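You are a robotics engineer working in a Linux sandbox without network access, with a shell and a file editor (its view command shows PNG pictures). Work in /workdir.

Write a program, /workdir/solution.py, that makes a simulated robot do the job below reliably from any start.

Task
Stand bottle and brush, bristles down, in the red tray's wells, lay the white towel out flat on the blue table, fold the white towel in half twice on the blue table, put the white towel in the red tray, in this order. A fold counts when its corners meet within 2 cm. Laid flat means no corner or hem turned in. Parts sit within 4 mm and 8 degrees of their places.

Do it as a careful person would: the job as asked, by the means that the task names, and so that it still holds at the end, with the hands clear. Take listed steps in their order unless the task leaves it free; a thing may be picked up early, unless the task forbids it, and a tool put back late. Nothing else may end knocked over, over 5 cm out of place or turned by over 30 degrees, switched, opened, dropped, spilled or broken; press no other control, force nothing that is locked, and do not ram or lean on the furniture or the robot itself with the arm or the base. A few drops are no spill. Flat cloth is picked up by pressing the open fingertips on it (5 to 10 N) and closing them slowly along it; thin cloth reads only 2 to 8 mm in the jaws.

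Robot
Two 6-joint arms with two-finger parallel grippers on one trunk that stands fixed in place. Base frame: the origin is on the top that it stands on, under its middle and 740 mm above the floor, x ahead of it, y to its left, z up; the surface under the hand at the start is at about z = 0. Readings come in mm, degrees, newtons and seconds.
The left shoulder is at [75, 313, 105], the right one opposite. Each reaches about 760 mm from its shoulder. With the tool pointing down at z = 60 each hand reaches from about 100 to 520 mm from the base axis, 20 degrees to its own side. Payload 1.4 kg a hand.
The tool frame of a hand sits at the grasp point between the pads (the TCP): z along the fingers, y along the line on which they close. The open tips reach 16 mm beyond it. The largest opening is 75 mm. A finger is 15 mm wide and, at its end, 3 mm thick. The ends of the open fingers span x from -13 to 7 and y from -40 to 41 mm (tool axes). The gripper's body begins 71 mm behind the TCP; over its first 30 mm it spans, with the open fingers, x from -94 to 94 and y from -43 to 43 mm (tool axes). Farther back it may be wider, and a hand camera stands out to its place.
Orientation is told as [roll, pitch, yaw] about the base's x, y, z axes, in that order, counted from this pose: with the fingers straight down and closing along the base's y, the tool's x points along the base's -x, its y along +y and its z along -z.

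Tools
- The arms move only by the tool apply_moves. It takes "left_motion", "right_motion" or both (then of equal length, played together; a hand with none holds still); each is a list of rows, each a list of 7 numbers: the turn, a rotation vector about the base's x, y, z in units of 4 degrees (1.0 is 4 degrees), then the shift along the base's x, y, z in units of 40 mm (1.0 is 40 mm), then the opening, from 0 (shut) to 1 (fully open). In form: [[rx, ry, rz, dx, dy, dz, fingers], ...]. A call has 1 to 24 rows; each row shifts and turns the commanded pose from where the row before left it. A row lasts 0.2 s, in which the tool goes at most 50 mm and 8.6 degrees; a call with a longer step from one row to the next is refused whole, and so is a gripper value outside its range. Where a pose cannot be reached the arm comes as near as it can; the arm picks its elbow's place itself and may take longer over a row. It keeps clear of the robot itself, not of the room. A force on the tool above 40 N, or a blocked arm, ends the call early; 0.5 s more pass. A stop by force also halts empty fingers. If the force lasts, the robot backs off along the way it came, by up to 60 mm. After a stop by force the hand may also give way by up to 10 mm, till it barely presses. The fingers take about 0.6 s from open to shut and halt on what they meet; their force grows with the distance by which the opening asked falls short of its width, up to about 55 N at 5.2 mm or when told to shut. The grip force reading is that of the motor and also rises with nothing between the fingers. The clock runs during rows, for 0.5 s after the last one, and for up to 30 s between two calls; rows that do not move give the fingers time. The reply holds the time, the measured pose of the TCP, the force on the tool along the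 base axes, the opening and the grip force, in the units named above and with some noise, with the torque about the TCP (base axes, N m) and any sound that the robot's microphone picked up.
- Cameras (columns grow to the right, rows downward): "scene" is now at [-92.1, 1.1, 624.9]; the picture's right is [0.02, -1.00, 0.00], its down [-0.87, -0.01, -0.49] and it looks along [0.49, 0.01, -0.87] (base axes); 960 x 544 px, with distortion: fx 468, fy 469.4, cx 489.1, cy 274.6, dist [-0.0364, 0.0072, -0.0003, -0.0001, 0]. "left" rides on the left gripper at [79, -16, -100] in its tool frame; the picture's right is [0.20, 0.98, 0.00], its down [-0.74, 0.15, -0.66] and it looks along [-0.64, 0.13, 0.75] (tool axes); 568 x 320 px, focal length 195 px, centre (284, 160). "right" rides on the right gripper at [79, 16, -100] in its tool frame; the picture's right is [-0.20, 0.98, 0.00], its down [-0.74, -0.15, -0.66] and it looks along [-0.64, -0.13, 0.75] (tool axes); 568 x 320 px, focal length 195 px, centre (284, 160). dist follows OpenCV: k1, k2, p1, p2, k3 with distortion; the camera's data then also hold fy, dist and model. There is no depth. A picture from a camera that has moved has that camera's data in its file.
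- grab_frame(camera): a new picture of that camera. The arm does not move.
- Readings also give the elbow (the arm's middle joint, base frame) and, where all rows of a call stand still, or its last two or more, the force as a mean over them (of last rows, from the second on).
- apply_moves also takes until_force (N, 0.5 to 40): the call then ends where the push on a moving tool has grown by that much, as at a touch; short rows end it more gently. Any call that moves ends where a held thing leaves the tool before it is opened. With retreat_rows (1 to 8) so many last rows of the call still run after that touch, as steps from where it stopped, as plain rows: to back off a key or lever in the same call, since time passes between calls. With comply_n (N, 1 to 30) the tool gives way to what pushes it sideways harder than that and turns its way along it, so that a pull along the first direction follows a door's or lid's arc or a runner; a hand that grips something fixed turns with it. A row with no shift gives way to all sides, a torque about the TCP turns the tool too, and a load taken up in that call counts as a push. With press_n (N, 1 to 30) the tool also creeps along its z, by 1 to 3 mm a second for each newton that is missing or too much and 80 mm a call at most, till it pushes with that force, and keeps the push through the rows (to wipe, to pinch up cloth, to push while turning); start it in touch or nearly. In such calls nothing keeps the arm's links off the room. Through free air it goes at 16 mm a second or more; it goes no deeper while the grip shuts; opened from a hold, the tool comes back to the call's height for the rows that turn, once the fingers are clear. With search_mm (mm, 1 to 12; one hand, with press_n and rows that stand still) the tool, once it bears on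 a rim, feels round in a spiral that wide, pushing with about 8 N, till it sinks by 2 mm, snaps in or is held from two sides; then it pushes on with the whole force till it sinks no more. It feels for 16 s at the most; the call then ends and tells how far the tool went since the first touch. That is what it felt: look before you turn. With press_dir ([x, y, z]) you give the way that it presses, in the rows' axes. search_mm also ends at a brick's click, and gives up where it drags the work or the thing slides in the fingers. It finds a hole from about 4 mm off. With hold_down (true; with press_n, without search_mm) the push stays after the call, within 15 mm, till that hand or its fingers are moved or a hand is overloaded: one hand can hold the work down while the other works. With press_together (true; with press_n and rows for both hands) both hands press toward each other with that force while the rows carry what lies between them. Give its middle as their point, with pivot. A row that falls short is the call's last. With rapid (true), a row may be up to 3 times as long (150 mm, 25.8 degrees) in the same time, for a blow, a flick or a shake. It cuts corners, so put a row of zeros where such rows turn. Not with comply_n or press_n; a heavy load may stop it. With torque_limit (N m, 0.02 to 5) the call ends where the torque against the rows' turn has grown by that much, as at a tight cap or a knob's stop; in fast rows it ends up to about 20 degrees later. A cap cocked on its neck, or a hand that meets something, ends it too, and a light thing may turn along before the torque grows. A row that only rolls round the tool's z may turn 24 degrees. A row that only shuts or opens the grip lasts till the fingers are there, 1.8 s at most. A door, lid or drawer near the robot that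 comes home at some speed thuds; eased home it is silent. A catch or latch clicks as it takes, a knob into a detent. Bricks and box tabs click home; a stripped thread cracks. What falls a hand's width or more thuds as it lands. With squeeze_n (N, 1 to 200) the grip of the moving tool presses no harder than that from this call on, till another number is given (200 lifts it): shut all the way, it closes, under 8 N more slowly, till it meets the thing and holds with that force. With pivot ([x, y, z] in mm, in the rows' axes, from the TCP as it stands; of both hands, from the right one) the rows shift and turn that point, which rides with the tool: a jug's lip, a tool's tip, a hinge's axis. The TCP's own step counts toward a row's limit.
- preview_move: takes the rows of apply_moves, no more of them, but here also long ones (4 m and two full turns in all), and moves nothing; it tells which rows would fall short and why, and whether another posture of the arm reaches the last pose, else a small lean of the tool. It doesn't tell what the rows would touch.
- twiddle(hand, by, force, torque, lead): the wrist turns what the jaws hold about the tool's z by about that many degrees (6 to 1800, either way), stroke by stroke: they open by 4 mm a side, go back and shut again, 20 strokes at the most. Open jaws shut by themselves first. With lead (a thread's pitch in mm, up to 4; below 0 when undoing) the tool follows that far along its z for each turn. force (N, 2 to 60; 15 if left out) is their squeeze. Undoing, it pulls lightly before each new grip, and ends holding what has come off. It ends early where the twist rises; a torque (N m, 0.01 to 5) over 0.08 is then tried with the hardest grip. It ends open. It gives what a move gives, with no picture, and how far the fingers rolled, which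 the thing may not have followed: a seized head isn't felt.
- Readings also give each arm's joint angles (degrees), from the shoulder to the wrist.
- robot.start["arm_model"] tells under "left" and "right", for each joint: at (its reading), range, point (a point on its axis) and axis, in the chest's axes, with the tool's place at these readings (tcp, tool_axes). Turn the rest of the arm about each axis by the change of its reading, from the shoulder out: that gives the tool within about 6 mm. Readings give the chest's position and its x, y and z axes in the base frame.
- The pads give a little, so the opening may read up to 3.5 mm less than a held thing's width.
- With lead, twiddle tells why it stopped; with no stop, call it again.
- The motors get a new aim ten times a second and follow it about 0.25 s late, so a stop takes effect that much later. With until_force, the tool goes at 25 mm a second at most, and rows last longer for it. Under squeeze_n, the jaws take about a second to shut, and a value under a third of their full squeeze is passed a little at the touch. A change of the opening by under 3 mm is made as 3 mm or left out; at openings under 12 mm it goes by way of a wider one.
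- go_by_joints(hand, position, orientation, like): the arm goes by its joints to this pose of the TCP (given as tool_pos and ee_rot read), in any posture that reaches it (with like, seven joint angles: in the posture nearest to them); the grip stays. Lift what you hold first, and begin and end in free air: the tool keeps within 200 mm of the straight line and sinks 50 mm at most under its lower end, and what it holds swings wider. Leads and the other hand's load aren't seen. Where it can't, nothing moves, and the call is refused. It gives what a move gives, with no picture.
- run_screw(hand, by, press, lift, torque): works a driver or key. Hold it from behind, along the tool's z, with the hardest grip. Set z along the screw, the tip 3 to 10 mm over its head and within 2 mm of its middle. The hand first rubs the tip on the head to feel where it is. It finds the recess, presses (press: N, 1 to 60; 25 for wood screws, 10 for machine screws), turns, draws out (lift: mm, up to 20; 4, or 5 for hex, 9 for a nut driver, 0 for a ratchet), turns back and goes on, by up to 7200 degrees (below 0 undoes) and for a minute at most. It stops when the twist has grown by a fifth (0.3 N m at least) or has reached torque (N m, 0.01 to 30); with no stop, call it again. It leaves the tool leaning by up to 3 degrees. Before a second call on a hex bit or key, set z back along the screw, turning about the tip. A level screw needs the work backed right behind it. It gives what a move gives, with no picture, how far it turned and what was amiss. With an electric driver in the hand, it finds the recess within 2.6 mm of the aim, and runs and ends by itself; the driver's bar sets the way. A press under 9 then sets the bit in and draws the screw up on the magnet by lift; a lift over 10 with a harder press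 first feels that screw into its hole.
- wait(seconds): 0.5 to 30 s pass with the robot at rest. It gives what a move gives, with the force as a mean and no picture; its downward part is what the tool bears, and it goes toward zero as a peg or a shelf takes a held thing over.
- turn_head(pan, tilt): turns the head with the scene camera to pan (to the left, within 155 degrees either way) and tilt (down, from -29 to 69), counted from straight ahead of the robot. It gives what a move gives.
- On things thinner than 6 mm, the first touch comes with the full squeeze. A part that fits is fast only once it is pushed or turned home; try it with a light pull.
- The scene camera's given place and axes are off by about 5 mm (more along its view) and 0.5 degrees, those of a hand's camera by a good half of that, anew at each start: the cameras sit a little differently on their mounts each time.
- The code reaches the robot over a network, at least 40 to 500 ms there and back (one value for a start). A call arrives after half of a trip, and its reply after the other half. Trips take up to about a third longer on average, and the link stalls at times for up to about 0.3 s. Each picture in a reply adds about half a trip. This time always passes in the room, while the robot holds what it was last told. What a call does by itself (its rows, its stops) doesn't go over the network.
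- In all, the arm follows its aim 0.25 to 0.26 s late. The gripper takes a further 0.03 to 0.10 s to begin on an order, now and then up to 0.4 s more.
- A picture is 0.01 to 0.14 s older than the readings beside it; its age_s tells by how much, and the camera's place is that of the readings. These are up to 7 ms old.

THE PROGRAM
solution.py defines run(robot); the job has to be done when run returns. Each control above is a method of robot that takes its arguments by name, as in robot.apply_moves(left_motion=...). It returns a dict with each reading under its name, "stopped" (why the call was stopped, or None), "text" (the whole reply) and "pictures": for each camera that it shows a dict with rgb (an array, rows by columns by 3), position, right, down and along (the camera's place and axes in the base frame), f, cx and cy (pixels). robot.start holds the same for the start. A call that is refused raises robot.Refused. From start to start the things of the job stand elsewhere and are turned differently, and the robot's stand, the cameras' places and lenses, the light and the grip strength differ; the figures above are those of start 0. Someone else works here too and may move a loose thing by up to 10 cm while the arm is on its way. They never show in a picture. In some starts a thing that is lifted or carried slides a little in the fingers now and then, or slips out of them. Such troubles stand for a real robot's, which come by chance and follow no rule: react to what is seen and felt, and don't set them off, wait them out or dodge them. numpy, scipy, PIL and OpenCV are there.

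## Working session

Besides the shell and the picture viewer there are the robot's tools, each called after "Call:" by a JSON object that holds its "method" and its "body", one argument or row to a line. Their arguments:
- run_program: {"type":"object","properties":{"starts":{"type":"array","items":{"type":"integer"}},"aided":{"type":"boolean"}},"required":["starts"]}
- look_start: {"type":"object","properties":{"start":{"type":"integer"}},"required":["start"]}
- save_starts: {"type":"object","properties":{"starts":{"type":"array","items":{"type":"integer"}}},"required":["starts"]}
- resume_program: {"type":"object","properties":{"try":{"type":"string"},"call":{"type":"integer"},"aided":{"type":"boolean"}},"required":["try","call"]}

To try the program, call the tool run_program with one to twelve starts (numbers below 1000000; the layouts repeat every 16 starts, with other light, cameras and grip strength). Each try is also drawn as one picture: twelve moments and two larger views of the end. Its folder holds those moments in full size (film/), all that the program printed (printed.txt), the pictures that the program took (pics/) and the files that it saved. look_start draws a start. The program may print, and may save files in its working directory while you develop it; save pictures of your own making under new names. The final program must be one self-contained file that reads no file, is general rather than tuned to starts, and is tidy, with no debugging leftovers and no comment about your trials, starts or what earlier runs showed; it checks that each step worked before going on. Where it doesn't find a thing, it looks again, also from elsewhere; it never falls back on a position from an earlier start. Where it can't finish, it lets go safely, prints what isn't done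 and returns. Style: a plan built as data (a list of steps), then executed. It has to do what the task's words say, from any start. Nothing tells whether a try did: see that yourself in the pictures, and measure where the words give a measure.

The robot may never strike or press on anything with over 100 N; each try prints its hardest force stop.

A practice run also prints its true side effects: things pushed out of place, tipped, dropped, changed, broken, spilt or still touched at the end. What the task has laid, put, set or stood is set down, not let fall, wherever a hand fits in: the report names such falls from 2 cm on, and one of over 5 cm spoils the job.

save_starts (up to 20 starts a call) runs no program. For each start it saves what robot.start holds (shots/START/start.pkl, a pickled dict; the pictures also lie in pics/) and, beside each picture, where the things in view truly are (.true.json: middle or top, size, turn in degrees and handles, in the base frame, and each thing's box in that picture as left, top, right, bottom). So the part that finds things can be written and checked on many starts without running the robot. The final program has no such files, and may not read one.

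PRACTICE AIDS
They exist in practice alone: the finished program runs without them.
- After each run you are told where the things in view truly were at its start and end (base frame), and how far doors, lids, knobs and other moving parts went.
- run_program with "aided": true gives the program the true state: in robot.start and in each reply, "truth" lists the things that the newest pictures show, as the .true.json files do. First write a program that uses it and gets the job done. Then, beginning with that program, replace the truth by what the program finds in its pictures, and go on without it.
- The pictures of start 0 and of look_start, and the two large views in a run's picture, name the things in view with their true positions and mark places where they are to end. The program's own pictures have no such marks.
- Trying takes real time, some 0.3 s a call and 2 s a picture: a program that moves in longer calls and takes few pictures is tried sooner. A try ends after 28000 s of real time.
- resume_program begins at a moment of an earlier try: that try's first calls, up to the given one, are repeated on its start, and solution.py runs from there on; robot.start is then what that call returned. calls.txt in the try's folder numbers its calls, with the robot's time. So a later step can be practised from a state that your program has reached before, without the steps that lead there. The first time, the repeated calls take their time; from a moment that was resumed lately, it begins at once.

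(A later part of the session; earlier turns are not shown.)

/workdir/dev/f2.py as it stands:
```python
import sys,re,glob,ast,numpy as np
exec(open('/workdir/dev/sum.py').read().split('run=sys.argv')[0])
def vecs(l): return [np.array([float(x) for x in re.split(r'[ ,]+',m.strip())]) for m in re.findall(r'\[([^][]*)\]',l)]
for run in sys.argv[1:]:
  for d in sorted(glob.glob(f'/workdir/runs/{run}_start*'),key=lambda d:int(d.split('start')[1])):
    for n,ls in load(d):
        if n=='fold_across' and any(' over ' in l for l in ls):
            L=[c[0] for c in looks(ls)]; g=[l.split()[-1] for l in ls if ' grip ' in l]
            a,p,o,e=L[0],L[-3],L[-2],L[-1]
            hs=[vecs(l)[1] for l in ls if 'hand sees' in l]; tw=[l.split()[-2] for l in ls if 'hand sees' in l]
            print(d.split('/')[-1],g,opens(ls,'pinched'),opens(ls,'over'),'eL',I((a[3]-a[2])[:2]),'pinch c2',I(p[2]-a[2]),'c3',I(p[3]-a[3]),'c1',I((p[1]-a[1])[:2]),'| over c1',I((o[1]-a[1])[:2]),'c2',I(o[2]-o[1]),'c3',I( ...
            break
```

Call:
{"method": "run_program", "body": {
  "starts": [16,17,18,19,20,21,22,23,24,25,30,31],
  "aided": true
}}

```text
start 16: the program ran to its end; ended at 368 s after 256 calls; force stops 0; side effects: none; picture: runs/031_start16/film.png
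truly, at the start (base frame, mm): green spotter bottle middle [471.0, 396.0, 62.0], turned 180.0 degrees; tamping brush middle [511.0, 201.0, 53.0], turned -144.0 degrees; white towel middle [343.0, -215.0, 9.0], its own corners [[350.0, -307.0, 9.0], [555.0, -96.0, 18.0], [234.0, -71.0, 3.0], [179.0, -355.0, 3.0]], 67% lying open; blue table top [265.0, 10.0, 0.0], turned -90.0 degrees; red tray top [265.0, 168.0, 4.0], turned 90.0 degrees; red tray middle [265.0, 200.0, 18.0], turned 90.0 degrees; red carpet disc middle [291.0, -570.0, 24.0], turned 90.0 degrees; blue carpet disc middle [237.0, -570.0, 24.0], turned 90.0 degrees; clear press plate middle [255.0, 830.0, 20.0], turned 90.0 degrees; disc stand middle [210.0, -570.0, 9.0], turned 90.0 degrees; clear press plate middle [165.0, 830.0, 20.0], turned 90.0 degrees; green carpet disc middle [183.0, -570.0, 24.0], turned 90.0 degrees; plate board middle [165.0, 830.0, 9.0], turned 90.0 degrees; collecting vial middle [300.0, -665.0, 28.0], turned 90.0 degrees; yellow carpet disc middle [129.0, -570.0, 24.0], turned 90.0 degrees; collecting vial middle [248.0, -665.0, 28.0], turned 90.0 degrees
truly, at the end (base frame, mm): green spotter bottle middle [221.0, 331.0, 66.0], turned -150.0 degrees; tamping brush middle [311.0, 332.0, 57.0], turned -90.0 degrees; white towel middle [262.0, 180.0, 17.0], its own corners [[328.0, 72.0, 13.0], [329.0, 77.0, 7.0], [332.0, 87.0, 24.0], [330.0, 75.0, 18.0]], 27% lying open; blue table top [265.0, 10.0, 0.0], turned -90.0 degrees; red tray top [265.0, 168.0, 4.0], turned 90.0 degrees; white extractor lid middle [65.0, -745.0, 21.0], turned 90.0 degrees; leaflet middle [-109.0, -870.0, 133.0], turned 90.0 degrees; collecting vial middle [144.0, -665.0, 28.0], turned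 90.0 degrees; collecting vial middle [196.0, -665.0, 28.0], turned 90.0 degrees; residue extractor middle [222.0, -860.0, 46.0], turned 90.0 degrees; yellow carpet disc middle [129.0, -570.0, 24.0], turned 90.0 degrees; collecting vial middle [248.0, -665.0, 28.0], turned 90.0 degrees; green carpet disc middle [183.0, -570.0, 24.0], turned 90.0 degrees; disc stand middle [210.0, -570.0, 9.0], turned 90.0 degrees; blue carpet disc middle [237.0, -570.0, 24.0], turned 90.0 degrees; collecting vial middle [300.0, -665.0, 28.0], turned 90.0 degrees

start 17: the program ran to its end; ended at 408 s after 249 calls; force stops 1, the hardest at 40 N; side effects: none; picture: runs/031_start17/film.png
truly, at the start (base frame, mm): green spotter bottle middle [452.0, 267.0, 62.0], turned 42.0 degrees; tamping brush middle [479.0, 104.0, 53.0], turned 165.0 degrees; white towel middle [327.0, -183.0, 9.0], its own corners [[318.0, -276.0, 9.0], [557.0, -104.0, 18.0], [245.0, -23.0, 3.0], [141.0, -293.0, 3.0]], 67% lying open; blue table top [265.0, 10.0, 0.0], turned -90.0 degrees; red tray top [265.0, 168.0, 4.0], turned 90.0 degrees; red tray middle [265.0, 200.0, 18.0], turned 90.0 degrees; red carpet disc middle [291.0, -570.0, 24.0], turned 90.0 degrees; blue carpet disc middle [237.0, -570.0, 24.0], turned 90.0 degrees; disc stand middle [210.0, -570.0, 9.0], turned 90.0 degrees; green carpet disc middle [183.0, -570.0, 24.0], turned 90.0 degrees; clear press plate middle [255.0, 830.0, 20.0], turned 90.0 degrees; clear press plate middle [165.0, 830.0, 20.0], turned 90.0 degrees; plate board middle [165.0, 830.0, 9.0], turned 90.0 degrees; collecting vial middle [300.0, -665.0, 28.0], turned 90.0 degrees; yellow carpet disc middle [129.0, -570.0, 24.0], turned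 90.0 degrees; collecting vial middle [248.0, -665.0, 28.0], turned 90.0 degrees
truly, at the end (base frame, mm): green spotter bottle middle [220.0, 331.0, 66.0], turned 1.0 degrees; tamping brush middle [311.0, 331.0, 57.0], turned -90.0 degrees; white towel middle [249.0, 168.0, 17.0], its own corners [[320.0, 72.0, 13.0], [327.0, 75.0, 7.0], [331.0, 78.0, 25.0], [323.0, 66.0, 18.0]], 27% lying open; blue table top [265.0, 10.0, 0.0], turned -90.0 degrees; red tray top [265.0, 167.0, 4.0], turned 90.0 degrees; white extractor lid middle [65.0, -745.0, 21.0], turned 90.0 degrees; leaflet middle [-109.0, -870.0, 133.0], turned 90.0 degrees; collecting vial middle [144.0, -665.0, 28.0], turned 90.0 degrees; collecting vial middle [196.0, -665.0, 28.0], turned 90.0 degrees; residue extractor middle [222.0, -860.0, 46.0], turned 90.0 degrees; yellow carpet disc middle [129.0, -570.0, 24.0], turned 90.0 degrees; collecting vial middle [248.0, -665.0, 28.0], turned 90.0 degrees; green carpet disc middle [183.0, -570.0, 24.0], turned 90.0 degrees; disc stand middle [210.0, -570.0, 9.0], turned 90.0 degrees; blue carpet disc middle [237.0, -570.0, 24.0], turned 90.0 degrees; collecting vial middle [300.0, -665.0, 28.0], turned 90.0 degrees
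check failed: lay the towel out flat

start 18: the program ran to its end; ended at 352 s after 242 calls; force stops 0; side effects: none; picture: runs/031_start18/film.png
truly, at the start (base frame, mm): green spotter bottle middle [456.0, 115.0, 62.0], turned 118.0 degrees; tamping brush middle [476.0, 297.0, 53.0], turned 25.0 degrees; white towel middle [354.0, -200.0, 9.0], its own corners [[397.0, -282.0, 9.0], [503.0, -8.0, 18.0], [198.0, -110.0, 3.0], [258.0, -394.0, 3.0]], 67% lying open; blue table top [265.0, 10.0, 0.0], turned -90.0 degrees; red tray top [265.0, 168.0, 4.0], turned 90.0 degrees; red tray middle [265.0, 200.0, 18.0], turned 90.0 degrees; red carpet disc middle [291.0, -570.0, 24.0], turned 90.0 degrees; blue carpet disc middle [237.0, -570.0, 24.0], turned 90.0 degrees; disc stand middle [210.0, -570.0, 9.0], turned 90.0 degrees; green carpet disc middle [183.0, -570.0, 24.0], turned 90.0 degrees; collecting vial middle [300.0, -665.0, 28.0], turned 90.0 degrees; yellow carpet disc middle [129.0, -570.0, 24.0], turned 90.0 degrees; collecting vial middle [248.0, -665.0, 28.0], turned 90.0 degrees; collecting vial middle [196.0, -665.0, 28.0], turned 90.0 degrees
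truly, at the end (base frame, mm): green spotter bottle middle [221.0, 331.0, 66.0], turned 97.0 degrees; tamping brush middle [311.0, 331.0, 57.0], turned 90.0 degrees; white towel middle [263.0, -231.0, 6.0], its own corners [[338.0, -443.0, 4.0], [318.0, -444.0, 3.0], [335.0, -27.0, 5.0], [334.0, -35.0, 14.0]], 52% lying open; blue table top [265.0, 10.0, 0.0], turned -90.0 degrees; red tray top [265.0, 168.0, 4.0], turned 90.0 degrees; white extractor lid middle [65.0, -745.0, 21.0], turned 90.0 degrees; collecting vial middle [144.0, -665.0, 28.0], turned 90.0 degrees; leaflet middle [-109.0, -870.0, 133.0], turned 90.0 degrees; collecting vial middle [196.0, -665.0, 28.0], turned 90.0 degrees; yellow carpet disc middle [129.0, -570.0, 24.0], turned 90.0 degrees; residue extractor middle [222.0, -860.0, 46.0], turned 90.0 degrees; collecting vial middle [248.0, -665.0, 28.0], turned 90.0 degrees; green carpet disc middle [183.0, -570.0, 24.0], turned 90.0 degrees; disc stand middle [210.0, -570.0, 9.0], turned 90.0 degrees; blue carpet disc middle [237.0, -570.0, 24.0], turned 90.0 degrees; collecting vial middle [300.0, -665.0, 28.0], turned 90.0 degrees
check failed: lay the towel out flat
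fold the towel in half again: the towel has been moved
check failed: fold the towel in half again
fold the towel in half again: the towel has been moved
check failed: fold the towel in half again
fold the towel in half again: the towel has been moved
check failed: fold the towel in half again
Not done: fold the towel in half again; put the towel in the tray

start 19: the program ran to its end; ended at 365 s after 238 calls; force stops 0; side effects: none; picture: runs/031_start19/film.png
truly, at the start (base frame, mm): green spotter bottle middle [426.0, 75.0, 62.0], turned -162.0 degrees; tamping brush middle [414.0, 279.0, 53.0], turned -138.0 degrees; white towel middle [285.0, -236.0, 9.0], its own corners [[341.0, -310.0, 9.0], [401.0, -22.0, 18.0], [116.0, -173.0, 3.0], [222.0, -443.0, 3.0]], 67% lying open; blue table top [265.0, 10.0, 0.0], turned -90.0 degrees; red tray top [265.0, 168.0, 4.0], turned 90.0 degrees; red tray middle [265.0, 200.0, 18.0], turned 90.0 degrees; red carpet disc middle [291.0, -570.0, 24.0], turned 90.0 degrees; blue carpet disc middle [237.0, -570.0, 24.0], turned 90.0 degrees; disc stand middle [210.0, -570.0, 9.0], turned 90.0 degrees; green carpet disc middle [183.0, -570.0, 24.0], turned 90.0 degrees; collecting vial middle [300.0, -665.0, 28.0], turned 90.0 degrees; yellow carpet disc middle [129.0, -570.0, 24.0], turned 90.0 degrees; collecting vial middle [248.0, -665.0, 28.0], turned 90.0 degrees; collecting vial middle [196.0, -665.0, 28.0], turned 90.0 degrees
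truly, at the end (base frame, mm): green spotter bottle middle [220.0, 331.0, 66.0], turned -173.0 degrees; tamping brush middle [311.0, 331.0, 57.0], turned -90.0 degrees; white towel middle [250.0, 182.0, 16.0], its own corners [[315.0, 81.0, 13.0], [323.0, 79.0, 7.0], [330.0, 86.0, 20.0], [309.0, 77.0, 17.0]], 27% lying open; blue table top [265.0, 10.0, 0.0], turned -90.0 degrees; red tray top [265.0, 168.0, 4.0], turned 90.0 degrees; white extractor lid middle [65.0, -745.0, 21.0], turned 90.0 degrees; leaflet middle [-109.0, -870.0, 133.0], turned 90.0 degrees; collecting vial middle [196.0, -665.0, 28.0], turned 90.0 degrees; residue extractor middle [222.0, -860.0, 46.0], turned 90.0 degrees; collecting vial middle [248.0, -665.0, 28.0], turned 90.0 degrees; green carpet disc middle [183.0, -570.0, 24.0], turned 90.0 degrees; plate board middle [165.0, 830.0, 9.0], turned 90.0 degrees; disc stand middle [210.0, -570.0, 9.0], turned 90.0 degrees; blue carpet disc middle [237.0, -570.0, 24.0], turned 90.0 degrees; collecting vial middle [300.0, -665.0, 28.0], turned 90.0 degrees; red carpet disc middle [291.0, -570.0, 24.0], turned 90.0 degrees

start 20: the program ran to its end; ended at 471 s after 327 calls; force stops 1, the hardest at 40 N; side effects: none; picture: runs/031_start20/film.png
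truly, at the start (base frame, mm): green spotter bottle middle [413.0, 335.0, 62.0], turned -110.0 degrees; tamping brush middle [459.0, 2.0, 53.0], turned 8.0 degrees; white towel middle [270.0, -149.0, 9.0], its own corners [[302.0, -236.0, 9.0], [442.0, 22.0, 19.0], [127.0, -39.0, 3.0], [149.0, -328.0, 3.0]], 67% lying open; blue table top [265.0, 10.0, 0.0], turned -90.0 degrees; red tray top [265.0, 168.0, 4.0], turned 90.0 degrees; red tray middle [265.0, 200.0, 18.0], turned 90.0 degrees; red carpet disc middle [291.0, -570.0, 24.0], turned 90.0 degrees; blue carpet disc middle [237.0, -570.0, 24.0], turned 90.0 degrees; disc stand middle [210.0, -570.0, 9.0], turned 90.0 degrees; green carpet disc middle [183.0, -570.0, 24.0], turned 90.0 degrees; clear press plate middle [255.0, 830.0, 20.0], turned 90.0 degrees; clear press plate middle [165.0, 830.0, 20.0], turned 90.0 degrees; plate board middle [165.0, 830.0, 9.0], turned 90.0 degrees; collecting vial middle [300.0, -665.0, 28.0], turned 90.0 degrees; yellow carpet disc middle [129.0, -570.0, 24.0], turned 90.0 degrees; collecting vial middle [248.0, -665.0, 28.0], turned 90.0 degrees
truly, at the end (base frame, mm): green spotter bottle middle [221.0, 331.0, 66.0], turned -70.0 degrees; tamping brush middle [311.0, 331.0, 57.0], turned 90.0 degrees; white towel middle [251.0, 175.0, 17.0], its own corners [[332.0, 74.0, 7.0], [313.0, 69.0, 12.0], [329.0, 87.0, 15.0], [339.0, 100.0, 11.0]], 27% lying open; blue table top [265.0, 10.0, 0.0], turned -90.0 degrees; red tray top [265.0, 168.0, 4.0], turned 90.0 degrees; white extractor lid middle [65.0, -745.0, 21.0], turned 90.0 degrees; leaflet middle [-109.0, -870.0, 133.0], turned 90.0 degrees; collecting vial middle [144.0, -665.0, 28.0], turned 90.0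 degrees; collecting vial middle [196.0, -665.0, 28.0], turned 90.0 degrees; clear press plate middle [75.0, 830.0, 20.0], turned 90.0 degrees; residue extractor middle [222.0, -860.0, 46.0], turned 90.0 degrees; yellow carpet disc middle [129.0, -570.0, 24.0], turned 90.0 degrees; collecting vial middle [248.0, -665.0, 28.0], turned 90.0 degrees; plate board middle [165.0, 830.0, 9.0], turned 90.0 degrees; green carpet disc middle [183.0, -570.0, 24.0], turned 90.0 degrees; disc stand middle [210.0, -570.0, 9.0], turned 90.0 degrees
check failed: lay the towel out flat
check failed: lay the towel out flat
check failed: lay the towel out flat

start 21: the program ran to its end; ended at 447 s after 292 calls; force stops 0; side effects: none; picture: runs/031_start21/film.png
truly, at the start (base frame, mm): green spotter bottle middle [493.0, -15.0, 62.0], turned -85.0 degrees; tamping brush middle [527.0, 221.0, 53.0], turned -32.0 degrees; white towel middle [319.0, -284.0, 9.0], its own corners [[321.0, -377.0, 9.0], [538.0, -178.0, 18.0], [219.0, -135.0, 3.0], [147.0, -416.0, 3.0]], 67% lying open; blue table top [265.0, -40.0, 0.0], turned -90.0 degrees; red tray top [265.0, 118.0, 4.0], turned 90.0 degrees; red tray middle [265.0, 150.0, 18.0], turned 90.0 degrees; red carpet disc middle [291.0, -620.0, 24.0], turned 90.0 degrees; blue carpet disc middle [237.0, -620.0, 24.0], turned 90.0 degrees; disc stand middle [210.0, -620.0, 9.0], turned 90.0 degrees; green carpet disc middle [183.0, -620.0, 24.0], turned 90.0 degrees; yellow carpet disc middle [129.0, -620.0, 24.0], turned 90.0 degrees; collecting vial middle [300.0, -715.0, 28.0], turned 90.0 degrees
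truly, at the end (base frame, mm): green spotter bottle middle [220.0, 281.0, 66.0], turned -108.0 degrees; tamping brush middle [310.0, 281.0, 57.0], turned -91.0 degrees; white towel middle [259.0, 122.0, 16.0], its own corners [[322.0, 17.0, 13.0], [327.0, 15.0, 7.0], [327.0, 22.0, 28.0], [320.0, 16.0, 19.0]], 27% lying open; blue table top [265.0, -40.0, 0.0], turned -90.0 degrees; red tray top [265.0, 117.0, 4.0], turned 90.0 degrees; white extractor lid middle [65.0, -795.0, 21.0], turned 90.0 degrees; collecting vial middle [144.0, -715.0, 28.0], turned 90.0 degrees; clear press plate middle [75.0, 780.0, 20.0], turned 90.0 degrees; leaflet middle [-109.0, -920.0, 133.0], turned 90.0 degrees; collecting vial middle [196.0, -715.0, 28.0], turned 90.0 degrees; yellow carpet disc middle [129.0, -620.0, 24.0], turned 90.0 degrees; plate board middle [165.0, 780.0, 9.0], turned 90.0 degrees; green carpet disc middle [183.0, -620.0, 24.0], turned 90.0 degrees; collecting vial middle [248.0, -715.0, 28.0], turned 90.0 degrees; residue extractor middle [222.0, -910.0, 46.0], turned 90.0 degrees; disc stand middle [210.0, -620.0, 9.0], turned 90.0 degrees
lay the towel out flat: the towel is not in the fingers
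check failed: lay the towel out flat
check failed: lay the towel out flat

start 22: the program ran to its end; ended at 465 s after 310 calls; force stops 0; side effects: none; picture: runs/031_start22/film.png
truly, at the start (base frame, mm): green spotter bottle middle [431.0, 157.0, 62.0], turned 112.0 degrees; tamping brush middle [498.0, 232.0, 53.0], turned -131.0 degrees; white towel middle [336.0, -199.0, 9.0], its own corners [[324.0, -291.0, 9.0], [569.0, -129.0, 18.0], [260.0, -36.0, 3.0], [146.0, -302.0, 3.0]], 67% lying open; blue table top [265.0, 10.0, 0.0], turned -90.0 degrees; red tray top [265.0, 168.0, 4.0], turned 90.0 degrees; red tray middle [265.0, 200.0, 18.0], turned 90.0 degrees; red carpet disc middle [291.0, -570.0, 24.0], turned 90.0 degrees; blue carpet disc middle [237.0, -570.0, 24.0], turned 90.0 degrees; disc stand middle [210.0, -570.0, 9.0], turned 90.0 degrees; green carpet disc middle [183.0, -570.0, 24.0], turned 90.0 degrees; collecting vial middle [300.0, -665.0, 28.0], turned 90.0 degrees; yellow carpet disc middle [129.0, -570.0, 24.0], turned 90.0 degrees; collecting vial middle [248.0, -665.0, 28.0], turned 90.0 degrees; collecting vial middle [196.0, -665.0, 28.0], turned 90.0 degrees
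truly, at the end (base frame, mm): green spotter bottle middle [220.0, 331.0, 66.0], turned 90.0 degrees; tamping brush middle [310.0, 330.0, 57.0], turned -90.0 degrees; white towel middle [261.0, 159.0, 16.0], its own corners [[342.0, 62.0, 9.0], [330.0, 53.0, 13.0], [344.0, 72.0, 15.0], [349.0, 76.0, 19.0]], 26% lying open; blue table top [265.0, 10.0, 0.0], turned -90.0 degrees; red tray top [265.0, 168.0, 4.0], turned 90.0 degrees; white extractor lid middle [65.0, -745.0, 21.0], turned 90.0 degrees; leaflet middle [-109.0, -870.0, 133.0], turned 90.0 degrees; collecting vial middle [144.0, -665.0, 28.0], turned 90.0 degrees; collecting vial middle [196.0, -665.0, 28.0], turned 90.0 degrees; residue extractor middle [222.0, -860.0, 46.0], turned 90.0 degrees; yellow carpet disc middle [129.0, -570.0, 24.0], turned 90.0 degrees; collecting vial middle [248.0, -665.0, 28.0], turned 90.0 degrees; green carpet disc middle [183.0, -570.0, 24.0], turned 90.0 degrees; disc stand middle [210.0, -570.0, 9.0], turned 90.0 degrees; blue carpet disc middle [237.0, -570.0, 24.0], turned 90.0 degrees; collecting vial middle [300.0, -665.0, 28.0], turned 90.0 degrees
check failed: lay the towel out flat
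check failed: lay the towel out flat
check failed: lay the towel out flat

start 23: the program ran to its end; ended at 392 s after 265 calls; force stops 0; side effects: none; picture: runs/031_start23/film.png
truly, at the start (base frame, mm): green spotter bottle middle [450.0, 3.0, 62.0], turned 151.0 degrees; tamping brush middle [516.0, 230.0, 53.0], turned -33.0 degrees; white towel middle [265.0, -324.0, 9.0], its own corners [[280.0, -415.0, 9.0], [468.0, -189.0, 18.0], [146.0, -188.0, 3.0], [112.0, -476.0, 3.0]], 67% lying open; blue table top [265.0, -90.0, 0.0], turned -90.0 degrees; red tray top [265.0, 68.0, 4.0], turned 90.0 degrees; red tray middle [265.0, 100.0, 18.0], turned 90.0 degrees; red carpet disc middle [291.0, -670.0, 24.0], turned 90.0 degrees; blue carpet disc middle [237.0, -670.0, 24.0], turned 90.0 degrees; disc stand middle [210.0, -670.0, 9.0], turned 90.0 degrees; green carpet disc middle [183.0, -670.0, 24.0], turned 90.0 degrees
truly, at the end (base frame, mm): green spotter bottle middle [221.0, 230.0, 66.0], turned 112.0 degrees; tamping brush middle [310.0, 231.0, 57.0], turned -88.0 degrees; white towel middle [254.0, 53.0, 16.0], its own corners [[335.0, -48.0, 13.0], [332.0, -46.0, 7.0], [337.0, -24.0, 27.0], [335.0, -39.0, 19.0]], 27% lying open; blue table top [265.0, -90.0, 0.0], turned -90.0 degrees; red tray top [265.0, 68.0, 4.0], turned 90.0 degrees; clear press plate middle [75.0, 730.0, 20.0], turned 90.0 degrees; white extractor lid middle [65.0, -845.0, 21.0], turned 90.0 degrees; collecting vial middle [144.0, -765.0, 28.0], turned 90.0 degrees; yellow carpet disc middle [129.0, -670.0, 24.0], turned 90.0 degrees; plate board middle [165.0, 730.0, 9.0], turned 90.0 degrees; collecting vial middle [196.0, -765.0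, 28.0], turned 90.0 degrees; green carpet disc middle [183.0, -670.0, 24.0], turned 90.0 degrees; leaflet middle [-109.0, -970.0, 133.0], turned 90.0 degrees; clear press plate middle [255.0, 730.0, 20.0], turned 90.0 degrees; collecting vial middle [248.0, -765.0, 28.0], turned 90.0 degrees; disc stand middle [210.0, -670.0, 9.0], turned 90.0 degrees

start 24: the program ran to its end; ended at 408 s after 276 calls; force stops 0; side effects: none; picture: runs/031_start24/film.png
truly, at the start (base frame, mm): green spotter bottle middle [464.0, 70.0, 62.0], turned -161.0 degrees; tamping brush middle [482.0, 248.0, 53.0], turned 1.0 degrees; white towel middle [281.0, -312.0, 9.0], its own corners [[329.0, -391.0, 9.0], [418.0, -111.0, 18.0], [119.0, -232.0, 3.0], [197.0, -511.0, 3.0]], 66% lying open; blue table top [265.0, -90.0, 0.0], turned -90.0 degrees; red tray top [265.0, 68.0, 4.0], turned 90.0 degrees; red tray middle [265.0, 100.0, 18.0], turned 90.0 degrees; red carpet disc middle [291.0, -670.0, 24.0], turned 90.0 degrees; blue carpet disc middle [237.0, -670.0, 24.0], turned 90.0 degrees; disc stand middle [210.0, -670.0, 9.0], turned 90.0 degrees; green carpet disc middle [183.0, -670.0, 24.0], turned 90.0 degrees
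truly, at the end (base frame, mm): green spotter bottle middle [220.0, 231.0, 66.0], turned -124.0 degrees; tamping brush middle [311.0, 231.0, 57.0], turned 91.0 degrees; white towel middle [251.0, 73.0, 16.0], its own corners [[323.0, -33.0, 13.0], [328.0, -32.0, 7.0], [337.0, -1.0, 26.0], [324.0, -20.0, 19.0]], 28% lying open; blue table top [265.0, -90.0, 0.0], turned -90.0 degrees; red tray top [265.0, 68.0, 4.0], turned 90.0 degrees; clear press plate middle [75.0, 730.0, 20.0], turned 90.0 degrees; collecting vial middle [144.0, -765.0, 28.0], turned 90.0 degrees; white extractor lid middle [65.0, -845.0, 21.0], turned 90.0 degrees; yellow carpet disc middle [129.0, -670.0, 24.0], turned 90.0 degrees; collecting vial middle [196.0, -765.0, 28.0], turned 90.0 degrees; plate board middle [165.0, 730.0, 9.0], turned 90.0 degrees; green carpet disc middle [183.0, -670.0, 24.0], turned 90.0 degrees; disc stand middle [210.0, -670.0, 9.0], turned 90.0 degrees; collecting vial middle [248.0, -765.0, 28.0], turned 90.0 degrees; blue carpet disc middle [237.0, -670.0, 24.0], turned 90.0 degrees; leaflet middle [-109.0, -970.0, 133.0], turned 90.0 degrees
check failed: lay the towel out flat

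start 25: the program ran to its end; ended at 360 s after 247 calls; force stops 0; side effects: none; picture: runs/031_start25/film.png
truly, at the start (base frame, mm): green spotter bottle middle [423.0, 122.0, 62.0], turned -107.0 degrees; tamping brush middle [537.0, 190.0, 53.0], turned 138.0 degrees; white towel middle [300.0, -242.0, 9.0], its own corners [[330.0, -330.0, 9.0], [477.0, -75.0, 18.0], [160.0, -129.0, 3.0], [175.0, -418.0, 3.0]], 66% lying open; blue table top [265.0, 10.0, 0.0], turned -90.0 degrees; red tray top [265.0, 168.0, 4.0], turned 90.0 degrees; red tray middle [265.0, 200.0, 18.0], turned 90.0 degrees; red carpet disc middle [291.0, -570.0, 24.0], turned 90.0 degrees; blue carpet disc middle [237.0, -570.0, 24.0], turned 90.0 degrees; disc stand middle [210.0, -570.0, 9.0], turned 90.0 degrees; green carpet disc middle [183.0, -570.0, 24.0], turned 90.0 degrees; collecting vial middle [300.0, -665.0, 28.0], turned 90.0 degrees; yellow carpet disc middle [129.0, -570.0, 24.0], turned 90.0 degrees; collecting vial middle [248.0, -665.0, 28.0], turned 90.0 degrees; collecting vial middle [196.0, -665.0, 28.0], turned 90.0 degrees
truly, at the end (base frame, mm): green spotter bottle middle [220.0, 331.0, 66.0], turned -124.0 degrees; tamping brush middle [311.0, 332.0, 57.0], turned 90.0 degrees; white towel middle [267.0, 166.0, 16.0], its own corners [[337.0, 57.0, 14.0], [331.0, 57.0, 7.0], [345.0, 77.0, 24.0], [344.0, 74.0, 17.0]], 28% lying open; blue table top [265.0, 10.0, 0.0], turned -90.0 degrees; red tray top [265.0, 167.0, 4.0], turned 90.0 degrees; white extractor lid middle [65.0, -745.0, 21.0], turned 90.0 degrees; collecting vial middle [144.0, -665.0, 28.0], turned 90.0 degrees; leaflet middle [-109.0, -870.0, 133.0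], turned 90.0 degrees; collecting vial middle [196.0, -665.0, 28.0], turned 90.0 degrees; yellow carpet disc middle [129.0, -570.0, 24.0], turned 90.0 degrees; residue extractor middle [222.0, -860.0, 46.0], turned 90.0 degrees; collecting vial middle [248.0, -665.0, 28.0], turned 90.0 degrees; plate board middle [165.0, 830.0, 9.0], turned 90.0 degrees; green carpet disc middle [183.0, -570.0, 24.0], turned 90.0 degrees; disc stand middle [210.0, -570.0, 9.0], turned 90.0 degrees; blue carpet disc middle [237.0, -570.0, 24.0], turned 90.0 degrees

start 30: the program ran to its end; ended at 451 s after 324 calls; force stops 1, the hardest at 40 N; side effects: none; picture: runs/031_start30/film.png
truly, at the start (base frame, mm): green spotter bottle middle [414.0, 442.0, 62.0], turned -119.0 degrees; tamping brush middle [508.0, 315.0, 53.0], turned 20.0 degrees; white towel middle [238.0, -129.0, 9.0], its own corners [[279.0, -212.0, 9.0], [391.0, 60.0, 18.0], [83.0, -36.0, 3.0], [138.0, -321.0, 3.0]], 67% lying open; blue table top [265.0, 60.0, 0.0], turned -90.0 degrees; red tray top [265.0, 218.0, 4.0], turned 90.0 degrees; red carpet disc middle [291.0, -520.0, 24.0], turned 90.0 degrees; red tray middle [265.0, 250.0, 18.0], turned 90.0 degrees; blue carpet disc middle [237.0, -520.0, 24.0], turned 90.0 degrees; disc stand middle [210.0, -520.0, 9.0], turned 90.0 degrees; green carpet disc middle [183.0, -520.0, 24.0], turned 90.0 degrees; collecting vial middle [300.0, -615.0, 28.0], turned 90.0 degrees; yellow carpet disc middle [129.0, -520.0, 24.0], turned 90.0 degrees; collecting vial middle [248.0, -615.0, 28.0], turned 90.0 degrees; clear press plate middle [165.0, 880.0, 20.0], turned 90.0 degrees; clear press plate middle [255.0, 880.0, 20.0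], turned 90.0 degrees; plate board middle [165.0, 880.0, 9.0], turned 90.0 degrees
truly, at the end (base frame, mm): green spotter bottle middle [221.0, 381.0, 66.0], turned -78.0 degrees; tamping brush middle [311.0, 381.0, 57.0], turned 90.0 degrees; white towel middle [254.0, 211.0, 16.0], its own corners [[335.0, 108.0, 16.0], [337.0, 111.0, 7.0], [342.0, 141.0, 26.0], [338.0, 135.0, 18.0]], 28% lying open; blue table top [265.0, 60.0, 0.0], turned -90.0 degrees; red tray top [265.0, 218.0, 4.0], turned 90.0 degrees; leaflet middle [-109.0, -820.0, 133.0], turned 90.0 degrees; white extractor lid middle [65.0, -695.0, 21.0], turned 90.0 degrees; residue extractor middle [222.0, -810.0, 46.0], turned 90.0 degrees; collecting vial middle [196.0, -615.0, 28.0], turned 90.0 degrees; collecting vial middle [248.0, -615.0, 28.0], turned 90.0 degrees; green carpet disc middle [183.0, -520.0, 24.0], turned 90.0 degrees; collecting vial middle [300.0, -615.0, 28.0], turned 90.0 degrees; disc stand middle [210.0, -520.0, 9.0], turned 90.0 degrees; blue carpet disc middle [237.0, -520.0, 24.0], turned 90.0 degrees; red carpet disc middle [291.0, -520.0, 24.0], turned 90.0 degrees
stand the bottle in its well: the bottle is not to be seen
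check failed: stand the bottle in its well
stand the bottle in its well: the bottle is not to be seen
check failed: stand the bottle in its well
stand the bottle in its well: the bottle is not to be seen
check failed: stand the bottle in its well
stand the bottle in its well: the bottle is not to be seen
check failed: stand the bottle in its well
fold the towel in half again: the towel has been moved
check failed: fold the towel in half again
fold the towel in half again: the towel has been moved
check failed: fold the towel in half again

start 31: the program ran to its end; ended at 389 s after 225 calls; force stops 0; side effects: none; picture: runs/031_start31/film.png
truly, at the start (base frame, mm): green spotter bottle middle [537.0, 229.0, 62.0], turned -44.0 degrees; tamping brush middle [499.0, 307.0, 53.0], turned 177.0 degrees; white towel middle [246.0, -147.0, 9.0], its own corners [[295.0, -226.0, 9.0], [380.0, 56.0, 18.0], [83.0, -69.0, 3.0], [165.0, -348.0, 3.0]], 67% lying open; blue table top [265.0, 110.0, 0.0], turned -90.0 degrees; red tray top [265.0, 268.0, 4.0], turned 90.0 degrees; red tray middle [265.0, 300.0, 18.0], turned 90.0 degrees; red carpet disc middle [291.0, -470.0, 24.0], turned 90.0 degrees; disc stand middle [210.0, -470.0, 9.0], turned 90.0 degrees; green carpet disc middle [183.0, -470.0, 24.0], turned 90.0 degrees; collecting vial middle [300.0, -565.0, 28.0], turned 90.0 degrees; collecting vial middle [248.0, -565.0, 28.0], turned 90.0 degrees; yellow carpet disc middle [129.0, -470.0, 24.0], turned 90.0 degrees; collecting vial middle [196.0, -565.0, 28.0], turned 90.0 degrees; collecting vial middle [144.0, -565.0, 28.0], turned 90.0 degrees
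truly, at the end (base frame, mm): green spotter bottle middle [221.0, 432.0, 66.0], turned -53.0 degrees; tamping brush middle [310.0, 431.0, 57.0], turned -90.0 degrees; white towel middle [252.0, 275.0, 17.0], its own corners [[337.0, 174.0, 15.0], [328.0, 175.0, 7.0], [325.0, 189.0, 24.0], [322.0, 187.0, 19.0]], 27% lying open; blue table top [265.0, 110.0, 0.0], turned -90.0 degrees; red tray top [265.0, 268.0, 4.0], turned 90.0 degrees; leaflet middle [-109.0, -770.0, 133.0], turned 90.0 degrees; white extractor lid middle [65.0, -645.0, 21.0], turned 90.0 degrees; residue extractor middle [222.0, -760.0, 46.0], turned 90.0 degrees; collecting vial middle [144.0, -565.0, 28.0], turned 90.0 degrees; collecting vial middle [196.0, -565.0, 28.0], turned 90.0 degrees; collecting vial middle [248.0, -565.0, 28.0], turned 90.0 degrees; yellow carpet disc middle [129.0, -470.0, 24.0], turned 90.0 degrees; green carpet disc middle [183.0, -470.0, 24.0], turned 90.0 degrees; collecting vial middle [300.0, -565.0, 28.0], turned 90.0 degrees; disc stand middle [210.0, -470.0, 9.0], turned 90.0 degrees; blue carpet disc middle [237.0, -470.0, 24.0], turned 90.0 degrees
```

```bash
cd /workdir && python3 dev/sum.py 031 f1 | cut -c1-140; python3 dev/sum.py 031 f2 | cut -c1-200; grep -h "CUT" runs/031_start{17,20,30}/notes.txt | cut -c1-220; grep -h "still there" runs/031_start{18,30}/notes.txt | tr '\n' ' '
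```

```text
 16 F1 o2.2/2.6 over L-18,-7,22 R-8,-10,15 => L(-1,-9,11) R(0,-9,9) bot L0,0 R0,1 lean 13,-13| 
 17 F1 o2.2/2.2 over L-20,-10,15 R-17,-3,19 => L(-11,-10,11) R(-9,-2,15) bot L-1,0 R-1,0 lean 10,-10| 
 18 F1 o2.6/2.6 over L-15,-7,16 R-16,-5,17 => L(0,-9,9) R(22,2,3) bot L0,0 R-1,-1 lean 11,-9| 
 19 F1 o2.3/2.6 over L-28,-8,14 R-12,-2,20 => L(-14,-10,11) R(-8,2,10) bot L0,0 R0,-1 lean 7,-8| 
 20 F1 o2.4/2.7 over L7,10,-5 R25,-1,-17 => L(0,9,-1) R(14,0,-10) bot L10,0 R12,-1 lean 12,-12| 
 21 F1 o2.5/2.5 over L-22,-3,14 R-13,4,20 => L(-6,-8,16) R(-3,3,10) bot L0,0 R0,0 lean 19,-18| 
 22 F1 o2.4/2.4 over L14,5,-14 R23,6,-15 => L(-3,9,-4) R(8,6,-3) bot L17,-4 R14,1 lean 15,-11| 
 23 F1 o2.4/1.6 over L-20,0,23 R0,5,11 => L(0,-9,14) R(1,1,8) bot L0,0 R0,0 lean 24,-22| 
 24 F1 o1.6/2.3 over L-21,-8,23 R-16,-5,17 => L(-7,-7,15) R(-3,-2,10) bot L-1,-2 R0,0 lean 22,-22| 
 25 F1 o2.2/2.6 over L-13,-10,15 R-12,-3,15 => L(4,-13,12) R(7,3,12) bot L1,-2 R0,0 lean 12,-10| 
 30 F1 o2.3/2.9 over L-16,-7,13 R-16,-5,11 => L(-3,-13,17) R(-2,2,14) bot L0,0 R0,-1 lean 9,-8| 
 31 F1 o2.4/2.6 over L-14,-10,20 R-12,-3,15 => L(0,-8,11) R(8,0,12) bot L3,-2 R1,0 lean 1,-1| 
 16 D L(-2,-9) R(-1,-8) c2 343,-26 c1 335,-446| g70 F2 o4.2 c0(0,-7) c2(-1,9) c3(0,-3) S16| ST o8.2 c0(-1,-5) c2(3,10) c3(1,-2) S16 c1 329,77,7| 
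 17 D L(-12,-9) R(-10,-2) c2 346,-19 c1 339,-440| g70 F2 o4.2 c0(-8,-3) c2(-8,-3) c3(-13,-18) S22| ST o6.4 c0(-7,-3) c2(4,3) c3(-4,-9) S14 c1 327,75,7| check failed: lay the towel out flat
 18 D L(-1,-8) R(20,1) c2 335,-27 c1 318,-444| F2 o c0(20,1) c2(17,417) c3(16,409) S417| F2 o c0(20,1) c2(17,417) c3(16,409) S417| F2 o c0(20,1) c2(17,417) c3(16,409) S417| check failed: lay the towel
 19 D L(-14,-10) R(-8,3) c2 350,-20 c1 335,-440| g70 F2 o6.2 c0(-8,2) c2(-4,0) c3(-18,-7) S19| ST o8.3 c0(-8,2) c2(7,7) c3(-14,-2) S23 c1 323,79,7| 
 20 D L(2,9) R(15,-1) c2 337,-32 c1 325,-440| g70 F2 o3.9 c0(14,0) c2(13,8) c3(20,18) S27| ST o8.1 c0(19,5) c2(16,18) c3(26,31) S40 c1 313,69,12| check failed: lay the towel out flat; check failed: la
 21 D L(-7,-7) R(-5,3) c2 352,-75 c1 330,-495| g70 F2 o4.0 c0(-4,3) c2(-7,10) c3(-6,1) S12| ST o8.2 c0(-5,2) c2(0,7) c3(-7,1) S9 c1 327,15,7| lay the towel out flat: the towel is not in the fingers; c
 22 D L(-2,8) R(9,6) c2 336,-26 c1 327,-442| g70 F2 o7.3 c0(10,6) c2(11,9) c3(10,12) S16| ST o7.3 c0(12,9) c2(14,19) c3(19,23) S30 c1 330,53,13| check failed: lay the towel out flat; check failed: lay
 23 D L(-1,-9) R(1,0) c2 339,-120 c1 326,-542| g70 F2 o6.4 c0(2,0) c2(-1,15) c3(-3,1) S15| ST o7.6 c0(3,-2) c2(5,22) c3(3,7) S24 c1 332,-46,7| 
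 24 D L(-9,-7) R(-5,-2) c2 352,-123 c1 334,-542| g70 F2 o4.3 c0(-4,-1) c2(1,24) c3(-9,5) S25| ST o8.6 c0(-5,-1) c2(9,31) c3(-4,12) S35 c1 328,-32,7| check failed: lay the towel out flat
 25 D L(1,-14) R(8,3) c2 336,-25 c1 316,-444| g70 F2 o3.8 c0(8,2) c2(9,19) c3(15,15) S21| ST o8.3 c0(6,0) c2(14,20) c3(13,17) S24 c1 331,57,7| 
 30 D L(-3,-12) R(-3,1) c2 342,28 c1 327,-393| F2 o c0(-3,1) c2(15,421) c3(12,409) S421| F2 o c0(-3,1) c2(15,421) c3(12,409) S421| g70 F2 o4.1 c0(-2,1) c2(5,28) c3(3,22) S28| ST o7.5 c0(-2,-3) c2(5,30
 31 D L(-1,-7) R(8,-1) c2 341,76 c1 323,-344| g70 F2 o3.7 c0(9,0) c2(-7,16) c3(-4,15) S23| ST o9.4 c0(9,-1) c2(-3,14) c3(-6,12) S20 c1 328,175,7| 
 382.5 CUT L [289.8, -237.3, 47.1] [-65.8, -2.0, -0.2] F[1.3, -0.9, 0.5] o54.1 g0.1 stopped in row 5 (left hand): the force on the tool passed i
 451.4 CUT L [290.5, -245.0, 45.9] [-65.6, -1.8, 0.1] F[-1.3, -0.6, -0.5] o49.2 g0.1 stopped in row 2 (left hand): the force on the tool passed i
 423.5 CUT L [283.3, -187.4, 54.5] [-65.5, -2.2, -2.4] F[1.4, -0.5, 0.7] o54.2 g0.1 stopped in row 5 (left hand): the force on the tool passed i
  94.8 still there 0.0  171.9 still there 0.0  198.1 still there 0.0  257.0 still there 0.0  292.0 still there 0.175  316.9 still there 0.181  342.3 still there 0.158  143.3 still there 0.0  216.0 still there 0.0  279.7 still there 0.0  318.2 still there 0.124  348.6 still there 0.125  378.1 still there 0.12  418.3 still there 0.0 
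```

```bash
cd /workdir && python3 dev/f2.py 031 | cut -c10-220; for s in 17 20 30; do grep -A12 "STEP stow" runs/031_start$s/notes.txt | grep -v look | cut -c1-170; done; grep -h "hand sees right" runs/031_start{18,30}/notes.txt | tail -8
```

```text
16 ['70'] ['4.2'] ['4.0'] eL -2,-9 pinch c2 -6,-375,44 c3 -7,-381,29 c1 2,12 | over c1 1,-3 c2 -2,11,27 c3 -2,-2,21 | end c1 0,0 c2 -1,9,18 c3 0,-3,11 tw -2 4 2 0
17 ['70'] ['4.2'] ['4.2'] eL -12,-9 pinch c2 -17,-385,26 c3 -11,-387,25 c1 1,11 | over c1 0,1 c2 -11,-3,23 c3 -19,-15,22 | end c1 0,0 c2 -8,-3,17 c3 -13,-18,8 tw 2 4 2 6
19 ['70'] ['6.2'] ['3.9'] eL -14,-10 pinch c2 -16,-380,52 c3 -13,-379,37 c1 2,5 | over c1 0,-6 c2 -8,4,35 c3 -18,-2,30 | end c1 0,0 c2 -4,0,16 c3 -18,-7,9 tw -6 -2 -4 0
20 ['70'] ['3.9'] ['3.9'] eL 2,9 pinch c2 2,-370,20 c3 0,-368,30 c1 2,8 | over c1 0,-4 c2 13,7,5 c3 15,17,10 | end c1 1,0 c2 13,8,4 c3 20,18,5 tw 0 2 2 -4
21 ['70'] ['4.0'] ['4.0'] eL -7,-7 pinch c2 -28,-370,56 c3 -19,-378,31 c1 1,9 | over c1 0,-3 c2 -13,13,32 c3 -9,3,22 | end c1 -1,1 c2 -7,10,19 c3 -6,1,11 tw -4 0 2 -2
22 ['70'] ['7.3'] ['4.3'] eL -2,8 pinch c2 2,-378,35 c3 -40,-312,41 c1 3,14 | over c1 0,-10 c2 9,10,15 c3 -32,76,40 | end c1 0,-1 c2 11,9,4 c3 10,12,10 tw -2 0 -2 -6
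23 ['70'] ['6.4'] ['4.0'] eL -1,-9 pinch c2 -13,-366,56 c3 -16,-374,36 c1 2,10 | over c1 -1,-10 c2 -4,21,37 c3 -8,5,32 | end c1 0,0 c2 -1,15,22 c3 -3,1,11 tw -6 2 0 -2
24 ['70'] ['4.3'] ['3.9'] eL -9,-7 pinch c2 -22,-361,29 c3 -19,-363,28 c1 2,7 | over c1 -1,-9 c2 -6,25,24 c3 -15,14,33 | end c1 -1,0 c2 1,24,20 c3 -9,5,11 tw -8 -6 -6 -10
25 ['70'] ['3.8'] ['3.8'] eL 1,-14 pinch c2 -14,-369,38 c3 -8,-365,13 c1 3,6 | over c1 -1,-15 c2 4,23,31 c3 14,16,18 | end c1 0,0 c2 9,19,18 c3 15,15,10 tw -6 0 0 -4
30 ['70'] ['4.1'] ['4.1'] eL -3,-12 pinch c2 -7,-371,32 c3 -9,-370,8 c1 1,8 | over c1 -1,-13 c2 4,28,21 c3 2,21,13 | end c1 0,0 c2 5,28,19 c3 3,22,12 tw -2 4 4 -2
31 ['70'] ['3.7'] ['3.6'] eL -1,-7 pinch c2 -25,-380,23 c3 -28,-381,1 c1 2,11 | over c1 10,2 c2 -12,16,21 c3 -7,15,13 | end c1 0,0 c2 -7,16,19 c3 -4,15,12 tw -4 0 0 -4
 365.5 STEP stow_towel
 376.5 still there 0.0
 382.5 CUT L [289.8, -237.3, 47.1] [-65.8, -2.0, -0.2] F[1.3, -0.9, 0.5] o54.1 g0.1 stopped in row 5 (left hand): the force on the tool passed i
 382.5 under L [289.8, -237.3, 47.1] [-65.8, -2.0, -0.2] F[1.3, -0.9, 0.5] o54.1 g0.1 stopped in row 5 (left hand): the force on the tool passed i
 388.9 crease L [287.8, -234.8, 61.5] [-65.1, -1.3, -0.5] F[-0.6, 0.9, -2.2] o6.4 g49.6 
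 399.1 stowed L [265.4, 243.1, 51.5] [-2.6, -0.3, 0.2] F[0.4, -0.2, -0.1] o5.8 g46.0 
 407.2 in tray [ -81.1 -142.7    5. ] [77.4 82.9  5. ]
 407.2 STEP end
 433.7 STEP stow_towel
 445.6 still there 0.0
 450.6 under L [291.8, -243.4, 46.4] [-65.5, -1.7, 0.0] F[-1.6, 6.9, 5.8] o53.7 g0.0 
 451.4 CUT L [290.5, -245.0, 45.9] [-65.6, -1.8, 0.1] F[-1.3, -0.6, -0.5] o49.2 g0.1 stopped in row 2 (left hand): the force on the tool passed i
 453.5 crease L [288.8, -243.1, 57.9] [-64.7, -1.2, 0.1] F[-1.7, 3.0, -1.6] o8.1 g50.5 
 463.4 stowed L [270.0, 247.9, 50.4] [-2.5, -0.5, 0.3] F[0.2, -1.4, 1.9] o7.5 g50.3 
 470.6 in tray [ -80.2 -130.3    5. ] [85.9 97.8  5. ]
 470.6 STEP end
 408.6 STEP stow_towel
 418.3 still there 0.0
 423.5 CUT L [283.3, -187.4, 54.5] [-65.5, -2.2, -2.4] F[1.4, -0.5, 0.7] o54.2 g0.1 stopped in row 5 (left hand): the force on the tool passed i
 423.5 under L [283.3, -187.4, 54.5] [-65.5, -2.2, -2.4] F[1.4, -0.5, 0.7] o54.2 g0.1 stopped in row 5 (left hand): the force on the tool passed i
 433.6 crease L [281.8, -184.5, 59.7] [-64.4, -1.1, -2.3] F[-0.8, 1.2, -3.3] o7.5 g27.4 
 443.3 stowed L [270.0, 294.1, 48.9] [-2.0, -0.7, 0.1] F[0.5, 0.1, 1.2] o7.0 g23.7 
 450.6 in tray [ -80.9 -140.2    5. ] [92.8 84.7  5. ]
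 450.6 STEP end
 307.3 hand sees right [ 201.4 -383.     0. ] [ 7.6 17.7  0. ] -2 0.88
 314.5 hand sees right [214.9  44.3   0. ] [  4.4 -18.7   0. ] 2 0.98
 336.2 hand sees right [ 201.1 -383.6    0. ] [ 7.6 17.7  0. ] -2 0.88
 343.1 hand sees right [215.   44.3   0. ] [  4.4 -19.7   0. ] 4 0.98
 366.9 hand sees right [ 201. -383.    0.] [ 7.6 16.7  0. ] -2 0.88
 374.3 hand sees right [217.1  44.2   0. ] [  3.7 -19.9   0. ] 4 0.97
 378.1 hand sees right [268.3  10.6   0. ] [1.5 7.1 0. ] 4 0.98
 397.4 hand sees right [ 222.5 -364.9    0. ] [-6.  -0.8  0. ] -2 0.85
```

```bash
cd /workdir && python3 dev/f2.py 030 | cut -c10-220; python3 dev/seq.py 031 4 25:fold_across:r-2,r-1,s-2,s-1 24:fold_across:r-2,r-1,s-2,s-1 && echo ok
```

```text
0 ['70'] ['4.4'] ['4.4'] eL -25,14 pinch c2 -18,-389,30 c3 -50,-333,61 c1 2,8 | over c1 -4,0 c2 21,10,11 c3 -47,70,27 | end c1 0,-1 c2 23,10,1 c3 2,9,19 tw 0 0 0 -4
2 ['70'] ['4.3'] ['4.3'] eL -9,-4 pinch c2 -13,-370,45 c3 -11,-387,38 c1 3,10 | over c1 3,9 c2 1,20,30 c3 -3,1,26 | end c1 0,1 c2 3,15,17 c3 0,-3,8 tw -4 2 4 0
3 ['70'] ['5.6'] ['5.4'] eL -1,-13 pinch c2 -25,-381,58 c3 -21,-381,33 c1 2,7 | over c1 2,6 c2 -20,6,33 c3 -12,-1,21 | end c1 0,0 c2 -14,2,18 c3 -9,-2,12 tw 0 -2 -2 -2
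5 ['70'] ['5.1'] ['5.1'] eL -6,-5 pinch c2 -12,-377,43 c3 -15,-387,26 c1 0,9 | over c1 1,5 c2 -7,18,23 c3 -12,6,13 | end c1 0,0 c2 -5,18,22 c3 -9,6,12 tw -2 0 2 -2
7 ['70'] ['3.6'] ['3.6'] eL -9,1 pinch c2 -17,-372,57 c3 -28,-390,48 c1 1,11 | over c1 1,10 c2 -4,19,24 c3 -23,1,30 | end c1 -1,0 c2 1,18,18 c3 -16,-4,8 tw -6 2 2 -4
8 ['70'] ['4.3'] ['4.1'] eL 1,-8 pinch c2 -15,-349,78 c3 -7,-375,33 c1 1,9 | over c1 3,3 c2 -6,33,53 c3 1,9,16 | end c1 0,0 c2 8,21,22 c3 3,8,14 tw -10 -8 -6 -8
9 ['70'] ['4.6'] ['4.0'] eL -1,-7 pinch c2 -6,-377,48 c3 -7,-378,26 c1 3,8 | over c1 1,5 c2 7,15,30 c3 6,7,22 | end c1 0,0 c2 11,14,19 c3 8,6,11 tw -6 0 0 -4
11 ['70'] ['4.0'] ['3.9'] eL 5,-7 pinch c2 -17,-351,69 c3 -21,-362,50 c1 1,6 | over c1 0,0 c2 -18,28,42 c3 -18,13,37 | end c1 1,0 c2 -9,16,22 c3 -3,2,11 tw -4 0 0 -4
15 ['70'] ['3.8'] ['3.5'] eL -1,-8 pinch c2 -35,-389,19 c3 -36,-389,1 c1 1,6 | over c1 8,6 c2 -19,20,18 c3 -23,13,11 | end c1 0,0 c2 -17,20,16 c3 -20,13,11 tw -2 -2 0 0
ok
```

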